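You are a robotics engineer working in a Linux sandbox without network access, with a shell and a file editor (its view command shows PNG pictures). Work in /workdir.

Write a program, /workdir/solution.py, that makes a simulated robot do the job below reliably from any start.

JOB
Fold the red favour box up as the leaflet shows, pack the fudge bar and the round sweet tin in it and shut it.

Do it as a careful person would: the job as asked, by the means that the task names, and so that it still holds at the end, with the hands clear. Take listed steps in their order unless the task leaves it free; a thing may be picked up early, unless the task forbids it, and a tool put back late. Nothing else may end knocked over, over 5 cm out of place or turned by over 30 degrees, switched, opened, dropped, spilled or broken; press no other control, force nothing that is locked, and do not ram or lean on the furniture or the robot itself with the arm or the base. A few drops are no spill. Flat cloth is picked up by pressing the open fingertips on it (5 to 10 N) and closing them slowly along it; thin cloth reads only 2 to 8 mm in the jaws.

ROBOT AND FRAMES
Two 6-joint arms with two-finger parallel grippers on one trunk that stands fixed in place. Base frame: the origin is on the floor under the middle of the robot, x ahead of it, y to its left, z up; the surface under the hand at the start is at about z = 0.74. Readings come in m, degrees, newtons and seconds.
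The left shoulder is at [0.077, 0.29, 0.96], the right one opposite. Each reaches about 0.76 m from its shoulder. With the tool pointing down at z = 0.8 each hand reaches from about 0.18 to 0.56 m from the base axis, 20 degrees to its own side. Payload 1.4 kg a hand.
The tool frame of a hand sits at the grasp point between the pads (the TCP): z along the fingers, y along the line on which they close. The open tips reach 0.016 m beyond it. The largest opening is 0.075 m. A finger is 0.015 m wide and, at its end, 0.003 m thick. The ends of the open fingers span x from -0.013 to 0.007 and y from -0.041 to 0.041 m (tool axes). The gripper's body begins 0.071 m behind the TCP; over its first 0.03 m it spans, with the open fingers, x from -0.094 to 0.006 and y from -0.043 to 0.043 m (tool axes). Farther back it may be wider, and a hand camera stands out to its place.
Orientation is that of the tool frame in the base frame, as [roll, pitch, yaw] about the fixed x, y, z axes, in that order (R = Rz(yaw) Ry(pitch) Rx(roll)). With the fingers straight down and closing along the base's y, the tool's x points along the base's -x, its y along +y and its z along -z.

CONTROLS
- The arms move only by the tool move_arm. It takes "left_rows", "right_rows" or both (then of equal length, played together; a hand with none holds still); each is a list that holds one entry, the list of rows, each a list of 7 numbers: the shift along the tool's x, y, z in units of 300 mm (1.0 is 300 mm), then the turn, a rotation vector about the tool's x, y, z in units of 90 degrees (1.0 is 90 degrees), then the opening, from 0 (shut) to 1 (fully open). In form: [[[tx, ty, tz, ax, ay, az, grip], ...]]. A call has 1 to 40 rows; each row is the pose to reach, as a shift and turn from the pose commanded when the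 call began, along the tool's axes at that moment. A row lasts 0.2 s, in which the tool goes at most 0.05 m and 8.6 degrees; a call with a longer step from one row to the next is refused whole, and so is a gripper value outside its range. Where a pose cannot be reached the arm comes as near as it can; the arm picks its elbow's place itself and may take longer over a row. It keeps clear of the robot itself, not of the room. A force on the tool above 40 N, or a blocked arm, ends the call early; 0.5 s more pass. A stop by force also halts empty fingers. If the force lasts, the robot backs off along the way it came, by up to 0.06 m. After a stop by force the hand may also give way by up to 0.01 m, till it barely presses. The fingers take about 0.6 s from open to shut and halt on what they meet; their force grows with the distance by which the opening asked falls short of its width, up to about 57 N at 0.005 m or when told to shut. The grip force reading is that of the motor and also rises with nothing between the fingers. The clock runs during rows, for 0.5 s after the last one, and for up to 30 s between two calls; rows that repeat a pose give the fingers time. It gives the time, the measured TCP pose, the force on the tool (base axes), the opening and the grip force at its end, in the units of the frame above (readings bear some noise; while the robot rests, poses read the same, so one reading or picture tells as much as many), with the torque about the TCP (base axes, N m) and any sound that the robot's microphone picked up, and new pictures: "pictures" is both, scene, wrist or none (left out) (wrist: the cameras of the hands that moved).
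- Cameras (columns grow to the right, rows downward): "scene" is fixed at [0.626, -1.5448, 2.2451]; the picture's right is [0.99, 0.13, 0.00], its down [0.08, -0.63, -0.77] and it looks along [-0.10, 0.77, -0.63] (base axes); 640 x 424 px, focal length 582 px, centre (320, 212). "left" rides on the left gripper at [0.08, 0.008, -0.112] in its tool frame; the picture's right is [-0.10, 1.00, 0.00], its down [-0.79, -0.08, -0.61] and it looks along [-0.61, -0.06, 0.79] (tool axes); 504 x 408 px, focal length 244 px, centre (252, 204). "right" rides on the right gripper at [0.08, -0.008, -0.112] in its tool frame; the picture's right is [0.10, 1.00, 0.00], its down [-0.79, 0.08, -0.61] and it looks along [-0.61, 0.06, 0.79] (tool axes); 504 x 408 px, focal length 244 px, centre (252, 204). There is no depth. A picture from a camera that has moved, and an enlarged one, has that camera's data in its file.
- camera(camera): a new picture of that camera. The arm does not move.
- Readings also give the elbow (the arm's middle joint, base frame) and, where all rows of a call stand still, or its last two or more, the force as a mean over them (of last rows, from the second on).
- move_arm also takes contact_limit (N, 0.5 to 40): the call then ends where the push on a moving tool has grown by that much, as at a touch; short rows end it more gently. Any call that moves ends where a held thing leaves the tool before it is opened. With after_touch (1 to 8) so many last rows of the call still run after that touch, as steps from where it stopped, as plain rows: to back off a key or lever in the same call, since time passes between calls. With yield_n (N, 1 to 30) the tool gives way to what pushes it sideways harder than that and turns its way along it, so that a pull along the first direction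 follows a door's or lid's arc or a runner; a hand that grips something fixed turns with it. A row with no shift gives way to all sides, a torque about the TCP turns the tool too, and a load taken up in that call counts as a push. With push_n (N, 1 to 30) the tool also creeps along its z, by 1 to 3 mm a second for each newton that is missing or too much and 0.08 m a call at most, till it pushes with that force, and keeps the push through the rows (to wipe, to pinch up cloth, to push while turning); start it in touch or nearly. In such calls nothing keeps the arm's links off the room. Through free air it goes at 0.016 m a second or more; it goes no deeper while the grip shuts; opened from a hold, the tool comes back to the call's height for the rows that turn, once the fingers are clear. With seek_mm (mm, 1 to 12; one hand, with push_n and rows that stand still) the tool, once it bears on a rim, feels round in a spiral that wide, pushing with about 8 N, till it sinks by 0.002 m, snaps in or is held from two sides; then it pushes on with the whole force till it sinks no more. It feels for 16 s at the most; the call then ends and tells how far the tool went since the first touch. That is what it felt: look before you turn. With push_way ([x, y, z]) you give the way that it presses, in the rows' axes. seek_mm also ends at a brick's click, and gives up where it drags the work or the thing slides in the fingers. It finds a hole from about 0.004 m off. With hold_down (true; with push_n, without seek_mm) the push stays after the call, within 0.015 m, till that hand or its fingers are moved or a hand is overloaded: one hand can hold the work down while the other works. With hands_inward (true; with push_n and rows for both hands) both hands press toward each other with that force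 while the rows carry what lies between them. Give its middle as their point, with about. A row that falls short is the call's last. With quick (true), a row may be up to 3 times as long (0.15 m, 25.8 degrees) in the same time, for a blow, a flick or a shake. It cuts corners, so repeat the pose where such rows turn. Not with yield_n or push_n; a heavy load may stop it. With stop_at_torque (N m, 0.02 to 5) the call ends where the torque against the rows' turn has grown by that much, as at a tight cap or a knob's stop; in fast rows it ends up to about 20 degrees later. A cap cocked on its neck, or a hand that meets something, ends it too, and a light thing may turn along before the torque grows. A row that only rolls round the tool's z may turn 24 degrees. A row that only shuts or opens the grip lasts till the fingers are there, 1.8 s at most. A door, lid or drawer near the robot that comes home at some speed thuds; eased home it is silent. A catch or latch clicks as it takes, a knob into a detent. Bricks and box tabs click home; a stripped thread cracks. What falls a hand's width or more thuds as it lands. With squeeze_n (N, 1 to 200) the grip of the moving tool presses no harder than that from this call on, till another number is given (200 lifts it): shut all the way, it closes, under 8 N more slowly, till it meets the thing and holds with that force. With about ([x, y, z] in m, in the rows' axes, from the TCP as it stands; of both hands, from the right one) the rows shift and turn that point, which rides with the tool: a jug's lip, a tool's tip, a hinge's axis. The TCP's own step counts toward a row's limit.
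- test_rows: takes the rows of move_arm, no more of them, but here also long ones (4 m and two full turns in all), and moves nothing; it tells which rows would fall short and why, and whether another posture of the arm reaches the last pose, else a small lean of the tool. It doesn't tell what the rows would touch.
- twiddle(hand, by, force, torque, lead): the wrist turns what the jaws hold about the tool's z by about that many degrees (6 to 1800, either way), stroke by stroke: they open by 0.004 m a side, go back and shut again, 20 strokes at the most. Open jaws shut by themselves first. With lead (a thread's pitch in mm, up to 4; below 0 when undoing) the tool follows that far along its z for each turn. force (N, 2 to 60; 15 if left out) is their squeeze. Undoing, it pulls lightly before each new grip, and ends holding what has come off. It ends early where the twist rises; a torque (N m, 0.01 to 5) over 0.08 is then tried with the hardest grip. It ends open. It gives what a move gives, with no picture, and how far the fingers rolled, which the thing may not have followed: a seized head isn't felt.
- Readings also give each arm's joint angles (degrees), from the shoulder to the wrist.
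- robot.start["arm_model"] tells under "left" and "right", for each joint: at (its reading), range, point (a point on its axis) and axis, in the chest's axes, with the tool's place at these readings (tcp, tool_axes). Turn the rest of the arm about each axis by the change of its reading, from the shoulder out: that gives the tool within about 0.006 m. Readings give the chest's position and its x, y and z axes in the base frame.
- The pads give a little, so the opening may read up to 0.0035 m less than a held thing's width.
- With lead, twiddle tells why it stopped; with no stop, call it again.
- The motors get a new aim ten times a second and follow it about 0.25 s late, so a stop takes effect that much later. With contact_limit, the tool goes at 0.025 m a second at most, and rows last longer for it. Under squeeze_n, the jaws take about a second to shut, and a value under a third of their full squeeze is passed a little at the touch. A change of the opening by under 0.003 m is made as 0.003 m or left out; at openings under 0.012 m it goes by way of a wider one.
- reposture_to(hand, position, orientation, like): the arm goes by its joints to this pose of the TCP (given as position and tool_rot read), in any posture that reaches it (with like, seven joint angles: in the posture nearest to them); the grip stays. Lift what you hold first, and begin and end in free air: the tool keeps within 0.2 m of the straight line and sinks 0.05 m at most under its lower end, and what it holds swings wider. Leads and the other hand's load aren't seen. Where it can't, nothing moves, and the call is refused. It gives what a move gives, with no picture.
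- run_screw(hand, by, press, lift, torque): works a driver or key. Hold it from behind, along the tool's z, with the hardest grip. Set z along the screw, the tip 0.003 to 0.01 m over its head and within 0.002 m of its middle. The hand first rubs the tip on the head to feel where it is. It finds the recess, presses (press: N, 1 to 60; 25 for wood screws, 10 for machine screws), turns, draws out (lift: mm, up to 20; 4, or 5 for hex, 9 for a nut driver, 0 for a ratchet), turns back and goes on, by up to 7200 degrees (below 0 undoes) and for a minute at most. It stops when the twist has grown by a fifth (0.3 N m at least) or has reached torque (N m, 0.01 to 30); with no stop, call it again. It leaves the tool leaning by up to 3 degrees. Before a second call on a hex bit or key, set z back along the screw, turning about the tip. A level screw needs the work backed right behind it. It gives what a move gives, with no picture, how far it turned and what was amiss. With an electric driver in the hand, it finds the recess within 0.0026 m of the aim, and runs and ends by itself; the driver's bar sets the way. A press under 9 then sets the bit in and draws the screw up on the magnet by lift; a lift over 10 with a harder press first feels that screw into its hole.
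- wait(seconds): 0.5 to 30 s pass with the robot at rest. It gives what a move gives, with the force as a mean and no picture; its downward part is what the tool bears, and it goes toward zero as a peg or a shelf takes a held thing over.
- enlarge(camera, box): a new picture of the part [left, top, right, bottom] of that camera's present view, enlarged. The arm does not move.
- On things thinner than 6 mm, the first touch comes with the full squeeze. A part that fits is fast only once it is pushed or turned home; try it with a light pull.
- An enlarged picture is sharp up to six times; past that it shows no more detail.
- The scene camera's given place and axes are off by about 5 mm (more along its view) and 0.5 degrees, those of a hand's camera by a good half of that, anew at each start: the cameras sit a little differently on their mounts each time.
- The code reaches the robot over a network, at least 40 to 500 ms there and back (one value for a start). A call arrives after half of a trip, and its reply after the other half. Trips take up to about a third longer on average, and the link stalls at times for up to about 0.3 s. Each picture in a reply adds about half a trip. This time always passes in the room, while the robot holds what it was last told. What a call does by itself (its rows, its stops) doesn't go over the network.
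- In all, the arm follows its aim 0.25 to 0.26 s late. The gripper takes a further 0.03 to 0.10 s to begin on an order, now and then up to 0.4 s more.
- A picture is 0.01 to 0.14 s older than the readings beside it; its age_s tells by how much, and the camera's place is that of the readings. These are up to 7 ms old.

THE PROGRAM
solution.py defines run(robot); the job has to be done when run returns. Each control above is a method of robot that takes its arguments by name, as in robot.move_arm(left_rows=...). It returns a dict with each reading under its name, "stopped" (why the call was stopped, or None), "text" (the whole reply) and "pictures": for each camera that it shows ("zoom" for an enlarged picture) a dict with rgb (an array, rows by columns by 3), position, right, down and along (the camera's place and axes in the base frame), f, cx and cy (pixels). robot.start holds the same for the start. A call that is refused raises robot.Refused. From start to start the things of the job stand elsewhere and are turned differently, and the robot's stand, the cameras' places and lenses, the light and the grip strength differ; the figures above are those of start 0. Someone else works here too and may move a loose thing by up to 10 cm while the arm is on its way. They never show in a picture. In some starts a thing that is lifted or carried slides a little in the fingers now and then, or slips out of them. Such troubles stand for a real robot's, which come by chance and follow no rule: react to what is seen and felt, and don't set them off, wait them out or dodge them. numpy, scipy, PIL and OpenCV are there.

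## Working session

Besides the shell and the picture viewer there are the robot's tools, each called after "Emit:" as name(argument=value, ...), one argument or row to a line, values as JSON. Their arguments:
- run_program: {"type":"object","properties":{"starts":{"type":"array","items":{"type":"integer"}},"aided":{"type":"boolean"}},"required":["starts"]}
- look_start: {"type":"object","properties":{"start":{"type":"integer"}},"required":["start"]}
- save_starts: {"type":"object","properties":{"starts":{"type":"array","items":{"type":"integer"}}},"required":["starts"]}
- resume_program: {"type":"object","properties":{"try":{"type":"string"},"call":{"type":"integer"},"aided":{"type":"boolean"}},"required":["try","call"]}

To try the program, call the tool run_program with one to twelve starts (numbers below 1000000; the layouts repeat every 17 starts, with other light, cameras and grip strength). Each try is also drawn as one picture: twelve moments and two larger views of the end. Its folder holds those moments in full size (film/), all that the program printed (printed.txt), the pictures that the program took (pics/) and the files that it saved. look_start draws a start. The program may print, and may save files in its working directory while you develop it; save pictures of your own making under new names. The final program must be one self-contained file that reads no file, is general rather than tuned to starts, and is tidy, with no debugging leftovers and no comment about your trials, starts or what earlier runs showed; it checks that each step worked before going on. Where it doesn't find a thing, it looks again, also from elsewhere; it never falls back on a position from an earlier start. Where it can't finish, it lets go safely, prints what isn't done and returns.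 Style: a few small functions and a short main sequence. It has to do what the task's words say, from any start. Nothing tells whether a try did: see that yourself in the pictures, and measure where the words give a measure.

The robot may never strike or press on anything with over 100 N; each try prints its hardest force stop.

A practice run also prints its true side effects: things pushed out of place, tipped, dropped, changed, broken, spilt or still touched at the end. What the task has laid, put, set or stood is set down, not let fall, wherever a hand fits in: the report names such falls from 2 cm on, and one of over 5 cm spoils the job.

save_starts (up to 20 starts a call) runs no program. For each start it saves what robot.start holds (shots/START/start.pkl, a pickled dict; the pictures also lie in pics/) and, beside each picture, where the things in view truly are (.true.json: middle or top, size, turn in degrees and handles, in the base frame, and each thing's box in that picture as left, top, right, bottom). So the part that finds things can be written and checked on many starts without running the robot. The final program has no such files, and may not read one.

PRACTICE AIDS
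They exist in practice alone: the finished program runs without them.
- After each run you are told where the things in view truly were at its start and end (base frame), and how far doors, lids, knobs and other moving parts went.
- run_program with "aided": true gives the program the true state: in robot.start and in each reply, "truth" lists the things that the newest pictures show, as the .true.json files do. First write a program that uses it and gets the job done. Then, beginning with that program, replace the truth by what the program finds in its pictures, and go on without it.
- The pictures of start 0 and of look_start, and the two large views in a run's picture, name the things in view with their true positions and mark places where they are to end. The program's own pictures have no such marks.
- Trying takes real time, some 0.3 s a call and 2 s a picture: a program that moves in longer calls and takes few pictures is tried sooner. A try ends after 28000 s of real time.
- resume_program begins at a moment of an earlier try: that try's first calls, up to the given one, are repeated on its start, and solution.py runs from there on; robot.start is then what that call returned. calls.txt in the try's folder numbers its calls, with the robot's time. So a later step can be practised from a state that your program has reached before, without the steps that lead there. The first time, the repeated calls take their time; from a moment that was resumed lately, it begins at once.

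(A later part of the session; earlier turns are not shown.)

```bash
cd /workdir/dev; cat > /tmp/e.py <<'E'
from ed import *
sub('g','''    arm.move(*(scoop(angle, depth, max(5 + depth * sin(75 - angle) / cos(75 - angle), 14) / 1000)
               for angle in np.linspace(start, 72, 6)), pace=0.005)
    arm.move(*[scoop(77, depth, 0)] * 3)
''','''    arm.move(*(scoop(angle, depth, 0.007 + depth / 1000 * sin(75 - angle) / cos(75 - angle)) for angle in np.linspace(start, 55, 6)),
             *(scoop(angle, depth + 65 * (sin(angle) - sin(57)), 0) for angle in (65, 77, 77, 77)))
''')
sub('f',"1.1 * strokes[best]","strokes[best]")
E
./py /tmp/e.py;  X='.+?' ./two 8 2 front-sr from=sur | grep -v '^[+?]'; for s in 8 2; do grep -E 'carry l|oop_front l|roke_d|tten_top' /tmp/loc$s/log.txt | cut -c1-120 | sed -n '2,4p'; done
```

```text
== 8
! Failed: the left hand has not got the front wall
 real 14s
== 2
! Failed: the left hand has not got the front wall
 real 11s
. 95 oop_front l 74 -72 33 e 4 -1 5 F -2 -5 15 w7.5/0 [355 284 -16] fw:38 
. 87 oop_front l 73 -71 33 e 3 1 5 F -1 -4 10 w7.1/0 [382 272 -27] fw:37 
```

```bash
cd /workdir/dev; timeout 100 python3 go.py local 2 front from=sur set="SPLIT=('scoop_front',)" | grep -B1 oop_front | cut -c1-150
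```

```text
. 81 het_front l 60 -67 51 e 0 0 0 F 0 0 0 w75.0/0 [356 238 -28] fw:30 Lf+/fw=10 Lf-/fw=27 Lf+/f=29
. 86 oop_front <-3 -1 10|-10 0 -3> l 67 -91 11 e 0 0 0 F 0 0 0 w75.0/0  
. 87 oop_front <-3 -2 9|-10 1 -2> l 67 -98 11 e 0 0 0 F 0 0 0 w35.5/0 [358 244 -27] 
. 88 oop_front <-3 -2 9|-10 1 -2> l 67 -97 14 e 0 0 0 F 0 0 0 w30.9/0  
. 89 oop_front <-3 -2 9|-10 1 -2> l 67 -96 18 e 0 0 0 F 0 0 0 w27.0/0 [360 247 -27] 
. 90 oop_front <-3 -2 9|-10 1 -2> l 67 -93 22 e 0 0 0 F 0 0 0 w23.5/0 [362 251 -26] Lf-/fw=1
. 91 oop_front <-3 -2 9|-10 1 -2> l 67 -92 25 e 0 -1 -1 F 0 0 0 w20.4/0 [364 255 -26] Lf-/fw=1
. 92 oop_front <-3 -2 9|-10 1 -2> l 67 -89 28 e 0 -1 -1 F 0 0 0 w17.5/0 [366 259 -26] Lf-/fw=1
. 93 oop_front <-3 -2 9|-10 1 -2> l 69 -87 29 e 0 -1 1 F -2 -2 7 w5.9/0 [371 265 -26] 
. 94 oop_front <-3 -2 9|-10 1 -2> l 71 -72 30 e 2 -1 2 F -1 -2 6 w5.5/0 [384 276 -28] 
. 95 oop_front <-3 -2 9|-10 1 -2> l 72 -72 30 e 2 0 2 F 0 -3 6 w5.2/0 [385 276 -28] 
. 96 oop_front <-3 -2 9|-10 1 -2> l 72 -72 30 e 2 0 2 F 0 -2 4 w5.1/0 [385 277 -28] 
```

```bash
cd /workdir/dev; cat > /tmp/e.py <<'E'
from ed import *
sub('g','''0.007 + depth / 1000 * sin(75 - angle) / cos(75 - angle)) for angle in np.linspace(start, 55, 6)),
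             *(scoop(angle, depth + 65 * (sin(angle) - sin(57)), 0) for angle in (65, 77, 77, 77)))''','''0.002 + depth / 1000 * sin(75 - angle) / cos(75 - angle)) for angle in np.linspace(start, 51, 4)),
             *(scoop(angle, depth + deeper, 0) for angle, deeper in ((54, 0), (77, 7), (77, 7))), pace=0.005)''')
E
./py /tmp/e.py;  X='.+?' ./two 8 2 front-sr from=sur | grep -v '^[+?]'; for s in 8 2; do grep -E 'carry l|oop_front l|roke_d|tten_top' /tmp/loc$s/log.txt | cut -c1-120 | sed -n '2,3p'; done
```

```text
== 8
MARK front 111 t=135 [347 209 -93 z1 t1] fw:70 rwt:2 riw:3 rlw:2 lbe:3 llw:3
MARK back 155 t=206 [347 190 -92] fw:68 bw:55 l:3 lbe:-4
MARK ears 212 t=299 [364 192 -93] fw:81 bw:51 rfe:93 rbe:92 lfe:92 lbe:91
! 230 look confirm 0.49** LOST d -10 1 -2 row:14/9 rwt:8/26 riw:7/12
! Failed: the box is not to be seen
 real 95s
== 2
MARK front 103 t=121 [345 218 -81] fw:70
!LIMIT right [98.1 35.2 -6.2 20.4 55.7 61.1]
!LIMIT right [92.1 35.2 -6.2 20.4 55.7 61.1]
MARK back 147 t=198 [349 185 -87] fw:67 bw:57 l:3 lbe:-4
MARK ears 203 t=290 [369 193 -86] fw:82 bw:54 rfe:93 rbe:92 lfe:92 lbe:91
! 221 look confirm 0.80  d 1 0 0 row:11/9 rwt:12/18 riw:15/12 lfe:86/92
! Failed: the box has moved
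 real 91s
. 95 oop_front l 69 -69 36 e 0 3 7 F -3 -6 16 w2.4/0 [340 255 -16] fw:73 
. 99 carry l 65 -68 78 e 1 3 1 F 0 0 0 w2.4/0 [344 219 -92 z27 t15] fw:66 bw:8 l:6 rbe:2 rwt:3 riw:3 rlw:3 lbe:3 llw:4 
. 87 oop_front l 69 -70 37 e -1 2 7 F -4 -5 18 w2.4/0 [360 244 -28] fw:73 
. 91 carry l 70 -67 39 e 1 5 1 F 0 1 1 w2.4/0 [338 217 -82 z1 t1] 
```

```bash
cd /workdir/dev; ls; wc src/*.py
```

```text
base.py
bw.py
dbg.py
ed.py
exp.py
ge.py
go.py
gs.py
harness.py
kin.py
last.sh
lay.py
ld.py
logs
mv.py
old
ov.py
pc.py
pl.py
py
rect.py
rm.py
rooms.pkl
sim.py
src
t.py
t2.py
tr.py
tun.py
two
util.py
v1.py
vt.py
  240  1431  9966 src/a_geom.py
  280  1819 14730 src/b_vision.py
  287  1563 13982 src/c_motion.py
  139   987  7798 src/d_room.py
  196  1046  9219 src/e_rig.py
  229  1547 11868 src/f_handling.py
  345  2154 16514 src/g_folding.py
  139   711  6100 src/h_main.py
 1855 11258 90177 total
```

```bash
cd /workdir/dev; cat src/g_folding.py
```

```text
# ---------------------------------------------------------------- the leaflet's steps

SLANT = unit(np.array([-32.0, 0, -33]))
SPRUNG_BACK = {"front wall": 77, "back wall": 63}

# Where the arms can do each step: the box's least and greatest x, y and yaw, then places (mm) that the hands need.
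PINCH_ZONE = (0.345, 0.04, -88), (0.395, 0.26, -25), (-145, -70, 60), (-60, -130, 100), (70, -155, 110)
BACK_ZONE = (0.35, -0.06, -93), (0.365, 0.18, -87), (-200, -125, 115)
SIDE_ZONE = (0.345, -0.06, -93), (0.365, 0.2, -87), (290, 0, 25), (-290, 0, 25), (420, 0, 130), (-420, 0, 130)
WING_ZONE = (0.365, 0.04, -79), (0.385, 0.15, -73), (-330, 60, 190)
TUCK_ZONE = (0.39, 0.18, -91), (0.405, 0.205, -87)
SHUT_ZONE = (0.365, 0, -49), (0.415, 0.13, -42), (0, 200, 120), (20, -220, 40)


def ratchet_front(arm):
    """One finger pins the floor by the front crease; the other drags the wall's rim up as the hand rolls."""
    def pinch(width, jaws, down=0, above=0, roll=-2.5):
        pad = np.array([0.004, width / 2, TIP])
        hand = pose(mm(-60, -7, 1.4 + above), roll * X) @ hand_at((0, 0, 0), (-sin(15), 0, -cos(15)), X, pad)
        return Step(arm.rig.hinge("front wall") @ hand, jaws, -down * Z, pad - 0.0075 * Y * (roll < 0))

    approach(arm, pinch(JAWS, JAWS, above=50))
    arm.move(pinch(JAWS, JAWS, above=6), pace=0.012)
    arm.trim()
    arm.move(pinch(JAWS, JAWS), pinch(JAWS, JAWS, 18))
    arm.grip_lightly(pinch(0.068, 0.049, 18), 7)
    arm.move(*[pinch(0.068, 0.049, 24)] * 3, squeeze_n=16)
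    arm.move(*(pinch(arm.width, 0.049, 24, roll=roll) for roll in (-1, 1, 6, 25, 47)))
    arm.move(pinch(JAWS, JAWS, 8, roll=47), pinch(JAWS, JAWS, roll=47), pinch(JAWS, JAWS, above=50), squeeze_n=200)
    arm.rig.expect({"front wall": max(15, arm.rig.angle("front wall") + 7)})
    arm.rig.look()


def scoop_front(arm):
    """Get one finger under the lifted front wall, and rise with its rim as the closing jaws lever it up."""
    def scoop(angle, depth, jaws, roll=-15, out=0):
        rim = pose(mm(-60, 65 * cos(angle) + out, 65 * sin(angle)), roll * X)
        hand = hand_at((0, 0, 0), (-sin(15), 0, -cos(15)), X, (0, -jaws / 2, TIP - depth / 1000))
        return Step(arm.rig.hinge("front wall") @ rim @ hand, jaws)

    start = arm.rig.angle("front wall")
    depth = min(30, 65 * sin(start) - 4)
    arm.travel(scoop(start, -30, JAWS, -4, 9))
    arm.move(scoop(start, depth, JAWS, -8, 9))
    arm.rig.expect({"front wall": 35})
    arm.move(*(scoop(angle, depth, 0.002 + depth / 1000 * sin(75 - angle) / cos(75 - angle)) for angle in np.linspace(start, 51, 4)),
             *(scoop(angle, depth + deeper, 0) for angle, deeper in ((54, 0), (77, 7), (77, 7))), pace=0.005)
    settle(arm)


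def overfold_front(arm):
    bend_front(arm, (90, 3), (115, 5), (136, 5))
    arm.rig.call("wait", seconds=2)
    bend_front(arm, (110, 0), (82, 0))
    settle(arm)
    arm.rig.look()


def fold_front_wall(rig):
    arm = rig.left
    if rig.angle("front wall") < 50:
        stand_by(rig.right, 0.36)
        drag(arm, PINCH_ZONE)
        for _ in range(7):
            if rig.angle("front wall") < 26:
                ratchet_front(arm)
        require(rig, "front wall", 20)
        scoop_front(arm)
        bend_front(arm, (82, 3))
    hold(arm)
    carry(arm, BACK_ZONE)
    overfold_front(arm)
    let_go(arm)


def lift_floor(arm):
    """Start the back crease: with the back wall pinned, swing the floor up by the front wall."""
    def swung(angle):
        return rig.panels({"back wall": angle, "front wall": 82 - angle**2 / 110}, crease @ spin(X, -angle) @ inv(crease))

    rig = arm.rig
    hold(arm)
    crease, grasp = rig.hinge("back wall"), inv(rig.panels()["front wall"]) @ arm.goal
    pin(arm.other, [(92, 90)], swung(np.array([0, 76])))
    arm.move(*(Step(swung(angle)["front wall"] @ grasp, 0, 3 * swung(angle)["floor"][:3, 2]) for angle in (20, 40, 60, 78, 78)),
             *(Step(swung(angle)["front wall"] @ grasp) for angle in (55, 36)))
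    arm.other.move(Step(arm.other.tool), Step(pose(0.06 * Z) @ arm.other.tool))
    rig.expect({"back wall": 28})
    with suppress(Failed):
        arm.move(*(Step(swung(angle)["front wall"] @ grasp) for angle in (18, 0)), pace=0.01)
    overfold_front(arm)
    require(rig, "back wall", 15)


def fold_back_wall(rig):
    """The open right jaws take the tuck flap between them and, with the floor pinned, turn the back wall over."""
    def fork(angle, give=9, off=0, x=62):
        panels = rig.panels({"back wall": angle, "lid": give})
        place, ahead = apply(panels["tuck flap"], mm(x, 290, -2 - off)), panels["tuck flap"][:3, 2]
        return one_finger(place, ahead, JAWS, give / 5 * ahead, panels, 35)._replace(touching=not off)

    if rig.angle("back wall") < 15:
        carry(rig.left, BACK_ZONE)
        lift_floor(rig.left)
    carry(rig.left, BACK_ZONE)
    pin(rig.right, [(140, 0)])
    let_go(rig.left)
    pin(rig.left, product((-78, -90), (-3, 12)), rig.panels({"front wall": range(68, 85, 4), "back wall": range(98, 123, 6), "lid": 9}))
    start, rest = rig.angle("back wall"), 61
    steps = approach(rig.right, fork(start, 0, 27, 120), fork(start, 0, 27), *map(fork, np.linspace(start + 12, 120, 8)),
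                     fork(105, 6), fork(90, 2), fork(74, 0), fork(rest, 0, 35), fork(rest, 0, 35, 125))
    rig.expect({"back wall": rest})
    rig.right.move(*steps[:-5])
    rig.call("wait", seconds=2)
    rig.right.move(*steps[-5:])
    rig.left.move(Step(rig.left.tool))
    rig.look()
    require(rig, "back wall", 48)


def fold_ears(arm):
    for end, y, front in (("back", 102, 92), ("front", -92, 82)):
        ear = f"{arm.hand} {end} ear"
        if arm.rig.angle(ear) < 74:
            hold(arm.other, front)
            sweep(arm, ear, (155 * arm.side, y), 172, 2)
            require(arm.rig, ear, 72)


def fold_all_ears(rig):
    carry(rig.right, SIDE_ZONE)
    for arm in rig.arms:
        fold_ears(arm)


def flap(arm, outer, top, inner):
    """The angles of the three creases of a side flap, and of the ears that it pushes in."""
    ears = {f"{arm.hand} {end} ear": 90 for end in ("front", "back") if outer > 70}
    return {f"{arm.hand} outer wall": outer, f"{arm.hand} wall top": top, f"{arm.hand} inner wall": inner} | ears


def raise_flap(arm):
    rig = arm.rig
    hold(arm.other, 75)
    steps = [Step(tips_at(apply(rig.box, mm(x * arm.side, 0, z))), panels=rig.panels(flap(arm, *angles)))
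             for x, z, angles in ((268, 14, (0, 0, 0)), (192, 14, (30, 4, 3)), (188, 40, (34, 8, 7)))]
    steps += [pushing(rig, f"{arm.hand} inner wall", (x * arm.side, 0), flap(arm, *angles), push, off)
              for x, angles, push, off in ((200, (42, 6, 5), 1, 0), (203, (60, 7, 6), 1.5, 0), (205, (78, 8, 7), 2, 0),
                                           (205, (96, 10, 8), 2.5, 0), (205, (70, 3, 2), 0, 0), (205, (42, 0, 0), 0, 8))]
    steps = approach(arm, *steps)
    slip_under(arm, steps[:2], 13 if rig.locked else 9)
    rig.expect(flap(arm, 14, 8, 7))
    confirm(rig)
    require(rig, f"{arm.hand} outer wall", 5)
    rig.expect(flap(arm, 42, 2, 1))
    arm.move(*steps[2:], pace=0.012)
    rig.look()
    require(rig, f"{arm.hand} outer wall", 28)


def prop_walls(rig):
    """Stand the front and the back wall upright, and keep them so with the fingers' slanted edges on their left ears."""
    def bar(angle, push=0, above=0, raised=11):
        """One edge on the back ear, with its wall at this angle, and the other this far up over the front ear."""
        place = apply(inv(rig.box) @ rig.panels({"back wall": angle})["left back ear"], mm(-132, 127.5, 0))
        radial = unit((place - mm(0, 66.5, 0)) * (0, 1, 1))
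        force = (push > 0) * np.cross(X, radial) * resistance(rig, "back wall", angle) / 0.068 - push * radial
        hand = pose(place + above * Z, -raised * X) @ hand_at((0, 0, 0), (sin(50), 0, -cos(50)), X, mm(-30, -40.5, -11))
        return Step(rig.box @ hand, JAWS, rig.box[:3, :3] @ force, mm(-30, -37.5, -11))

    arm = rig.left
    hold(rig.right, 91)
    approach(arm, bar(rig.angle("back wall"), above=0.02))
    arm.trim()
    start = rig.angle("back wall")
    arm.move(bar(start, 0, 0.003), bar(start, 10), bar(start / 2 + 46, 12), bar(93, 14), bar(92, 15, raised=0),
             bar(92, raised=0)._replace(force=-30 * Z, point=mm(-30, 0, -11)), pace=0.005)
    let_go(rig.right)
    rig.expect({"front wall": 89, "back wall": 90, "right outer wall": rig.angle("right outer wall")})
    rig.look()
    for crease, least in (("front wall", 83), ("back wall", 83), ("right outer wall", 25)):
        require(rig, crease, least)


def roll_flap(arm):
    """The leading finger rolls the inner wall over the ears while the other backs the outer wall; then the jaws nip both."""
    rig, inner, out = arm.rig, f"{arm.hand} inner wall", arm.side * arm.rig.box[:3, 0]
    now, steps = [rig.angle(crease) for crease in flap(arm, 0, 0, 0)], []
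    for x, off, angles, jaws, inward, down, tolerance in (
            (216, 12, now, 0, 0, 0, 70), (214, 0, (58, 10, 8), 0.02, 2, 0, 60), (213, 0, (78, 20, 12), 0.06, 2, 1, 45),
            (212, 0, (91, 50, 12), JAWS, 2, 2, 30), (211, 0, (91, 76, 13), JAWS, 2, 3, 20),
            (212, 0, (91, 95, 25), JAWS, 1, 3, 0), (214, 0, (90, 95, 48), 0.058, 0, 3, 0)):
        panels = rig.panels(flap(arm, *np.maximum(angles, now)))
        place = apply(panels[inner], mm(x * arm.side, 0, -1.4 - off))
        steps.append(one_finger(place, out, jaws, -inward * out - down * Z, panels, tolerance))
    for x, z, angle, jaws, down in ((82, 27, 62, 0.035, 3), (84, 10, 72, 0.026, 3), (84, 10, 72, 0.026, 0), (100, 12, 90, 0.01, 0)):
        place = apply(rig.box, mm(x * arm.side, 0, z))
        steps.append(one_finger(place, out, jaws, -down * Z, rig.panels(flap(arm, 90, 90, angle))))
    *steps, (nip, *_) = approach(arm, *steps)
    rig.expect(flap(arm, 48, 45, 55))
    rig.clicks = 0
    arm.move(*steps, pace=0.012)
    arm.move(Step(nip), Step(nip))
    if arm.width > 0.0105:
        arm.move(Step(nip, 0.026), *steps[-2:], Step(nip), Step(nip))
    with suppress(Failed):
        stroke_down(arm)
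    arm.move(Step(arm.tool), Step(arm.tool, 0.05), Step(pose(0.08 * Z) @ nip, 0.05), squeeze_n=200)


def stroke_down(arm):
    """Bear down on the nipped double wall and ease the grip till it slips, which draws the tabs into their slots."""
    grip = arm.tool
    for squeeze in (30, 22, 22, 16, 16, 11, 6):
        if arm.rig.clicks < 2:
            arm.move(*[Step(pose((arm.tool - grip)[2, 3] * Z) @ grip, 0, -32 * Z)] * 3, squeeze_n=squeeze)


def flatten_top(arm):
    """Press the top of the double wall flat with the fingers' slanted edges."""
    box = arm.rig.box
    slants, edge = ATTITUDES[:, :3, :3] @ SLANT @ box[:3, :3], mm(-18, 0, 1)
    attitudes = ATTITUDES[(arm.side * slants[:, 0] > 0.5) & (abs(slants[:, 2] - 0.15) < 0.15)]
    tops = pose(apply(box, mm(101 * arm.side, 0, 70))) @ attitudes @ pose(-edge)
    above, top = approach(arm, Step(pose(0.02 * Z) @ tops), Step(tops, 0, -10 * Z, edge, touching=True, holding=True))
    arm.trim()
    arm.move(top._replace(force=-5 * Z), top, top._replace(force=-25 * Z))
    arm.move(Step(arm.tool), above)


def fold_side(arm):
    """Raise the outer wall on this hand's side, roll the inner wall over the ears and seat its tabs."""
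    rig = arm.rig
    if f"{arm.hand} outer wall" not in rig.locked:
        carry(arm.other, SIDE_ZONE)
        if rig.angle(f"{arm.hand} outer wall") < 28:
            fold_ears(arm)
            raise_flap(arm)
        if rig.locked:
            hold(arm.other)
        else:
            prop_walls(rig)
        roll_flap(arm)
        rig.lock([*flap(arm, 90, 90, 90), "front wall", "back wall"])
    flatten_top(arm)
    if not rig.clicks:
        rig.expect(flap(arm, 90, 90, 90) | flap(arm, 48, 45, 55) | (SPRUNG_BACK if arm is rig.right else {}))
        raise Failed(f"the tabs of the {arm.hand} inner wall have not clicked home")


def fold_wing(arm):
    rig, wing = arm.rig, f"{arm.hand} lid wing"
    carry(arm.other, WING_ZONE if arm is rig.left else TUCK_ZONE)
    hold(arm.other)
    if rig.angle(wing) < 30:
        twist(arm, wing, (130 * arm.side, 205), 98)
    for _ in range(2):
        if rig.angle(wing) < 82:
            sweep(arm, wing, (141 * arm.side, 195), 178, 8)
    require(rig, wing, 70)


def fold_tuck(rig):
    carry(rig.left, TUCK_ZONE)
    hold(rig.left)
    twist(rig.right, "tuck flap", (72, 297), 108)
    require(rig, "tuck flap", 40)


def closing_force(rig, place, torque, radial):
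    """The force at this place that turns the lid with this torque and also pushes toward its hinge."""
    arm = (apply(inv(rig.box), place) - mm(0, 66.5, 65)) * (0, 1, 1)
    return rig.box[:3, :3] @ (np.cross(X, arm) * torque / (arm @ arm) - radial * unit(arm)) * (radial > 0)


def lower_lid(arm):
    """Bend the lid forward, so that it rests low enough for the jaws to span its tuck flap."""
    rig, at, tuck = arm.rig, (0, 277), arm.rig.angle("tuck flap")
    steps = [pushing(rig, "tuck flap", at, off=15)]
    for lid, give, radial in ((0, 3, 3), (12, 8, 4), (25, 6, 3), (35, 4, 2), (45, 4, 2), (54, 4, 2)):
        step = pushing(rig, "tuck flap", at, {"lid": max(lid, rig.angle("lid")), "tuck flap": tuck + give})
        steps.append(step._replace(force=closing_force(rig, apply(step.pose[0], TIP * Z), 0.35, radial)))
    steps += [pushing(rig, "tuck flap", at, {"lid": lid}, off=off) for lid, off in ((40, 0), (25, 3), (20, 15))]
    steps = approach(arm, *steps)
    rig.expect({"lid": 28})
    arm.move(*steps, pace=0.012)
    rig.look()
    require(rig, "lid", 15)


def brace(arm):
    """Stand the shut fingers on the table behind the box, with their flank against the top of the back wall."""
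    rig, back, fingers = arm.rig, arm.rig.box[:3, 1], BALL_SIDE != 0
    poses = tips_at(-CARD / 2 * Z)
    balls = apply(poses, BALL_CENTRE[fingers]) - np.outer(BALL_RADIUS[fingers], Y)
    flanks = balls[np.arange(len(poses)), (balls[..., 1] + (balls[..., 2] > 0.066)).argmin(1)]
    poses[:, :2, 3] += mm(10, 66) - flanks[:, :2]
    poses = rig.box @ poses[(flanks[:, 2] > 0.04) & (apply(poses, TIP * Z)[:, 1] > 0.076)]
    stand, = arm.plan(Step(poses, 0, -10 * Z, panels=rig.panels(moved=pose(-0.01 * back)), touching=True))
    *near, stand = approach(arm, *(stand._replace(pose=pose(out * back + up * Z) @ stand.pose, force=0 * Z)
                                   for out, up in ((0.02, 0.02), (0.008, 0.006), (0, 0.005), (0, 0))))
    arm.move(*near)
    arm.trim()
    arm.move(stand, stand._replace(force=-18 * Z))
    return near[0]


def shut_lid(rig):
    """One finger curls the tuck flap in while the other holds the lid's edge; they lead it into the box and press it home."""
    arm, tuck = rig.right, rig.angle("tuck flap")

    def cage(lid, tuck, radial, jaws, slope, off=0):
        panels = rig.panels({"lid": lid, "tuck flap": tuck})
        place = apply(panels["tuck flap"], mm(20, 292.7, -1.4 - off))
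        toward = rig.box[:3, :3] @ (0, cos(slope), sin(slope))
        return one_finger(place, toward, jaws, closing_force(rig, place, 0.2, radial), panels)

    def press(lid, tuck, down, jaws, slope, off=0):
        panels = rig.panels({"lid": lid, "tuck flap": tuck})
        toward = rig.box[:3, :3] @ (0, -cos(slope), -sin(slope))
        return one_finger(apply(panels["lid"], mm(20, 224, -1.4 - off)), toward, jaws, -down * Z, panels)

    if rig.angle("lid") < 20:
        lower_lid(arm)
    lid = rig.angle("lid")
    steps = [cage(*row) for row in ((lid, tuck, 0, 0.05, 35, 15), (lid, tuck, 1, 0.05, 35), (38, tuck + 8, 2, 0.05, 25),
                                    (41, 85, 6, 0.05, 25), (43, 105, 7, 0.042, 25), (45, 126, 8, 0.03, 25),
                                    (58, 126, 8, 0.032, 31), (73, 118, 8, 0.038, 37))]
    steps += [press(*row) for row in ((75, 101, 3, 0.045, 22), (78, 98, 3, 0.055, 5), (90, 90, 5, 0.06, 0),
                                      (90, 90, 14, 0.06, 0), (90, 90, 0, 0.06, 0), (90, 90, 0, 0.06, 0, 40))]
    steps = approach(arm, *steps)
    arm.move(*steps[:3], pace=0.008)
    rig.expect({"lid": 38, "tuck flap": tuck + 8})
    clear = brace(rig.left)
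    arm.move(*steps[3:5], pace=0.008)
    arm.trim()
    rig.expect({"lid": 90, "tuck flap": 90})
    arm.move(*steps[5:12], pace=0.008)
    arm.move(*steps[12:])
    rig.left.move(Step(rig.left.tool), clear)
    for hand in rig.arms:
        stand_by(hand)
    rig.look()
    require(rig, "lid", 84)
```

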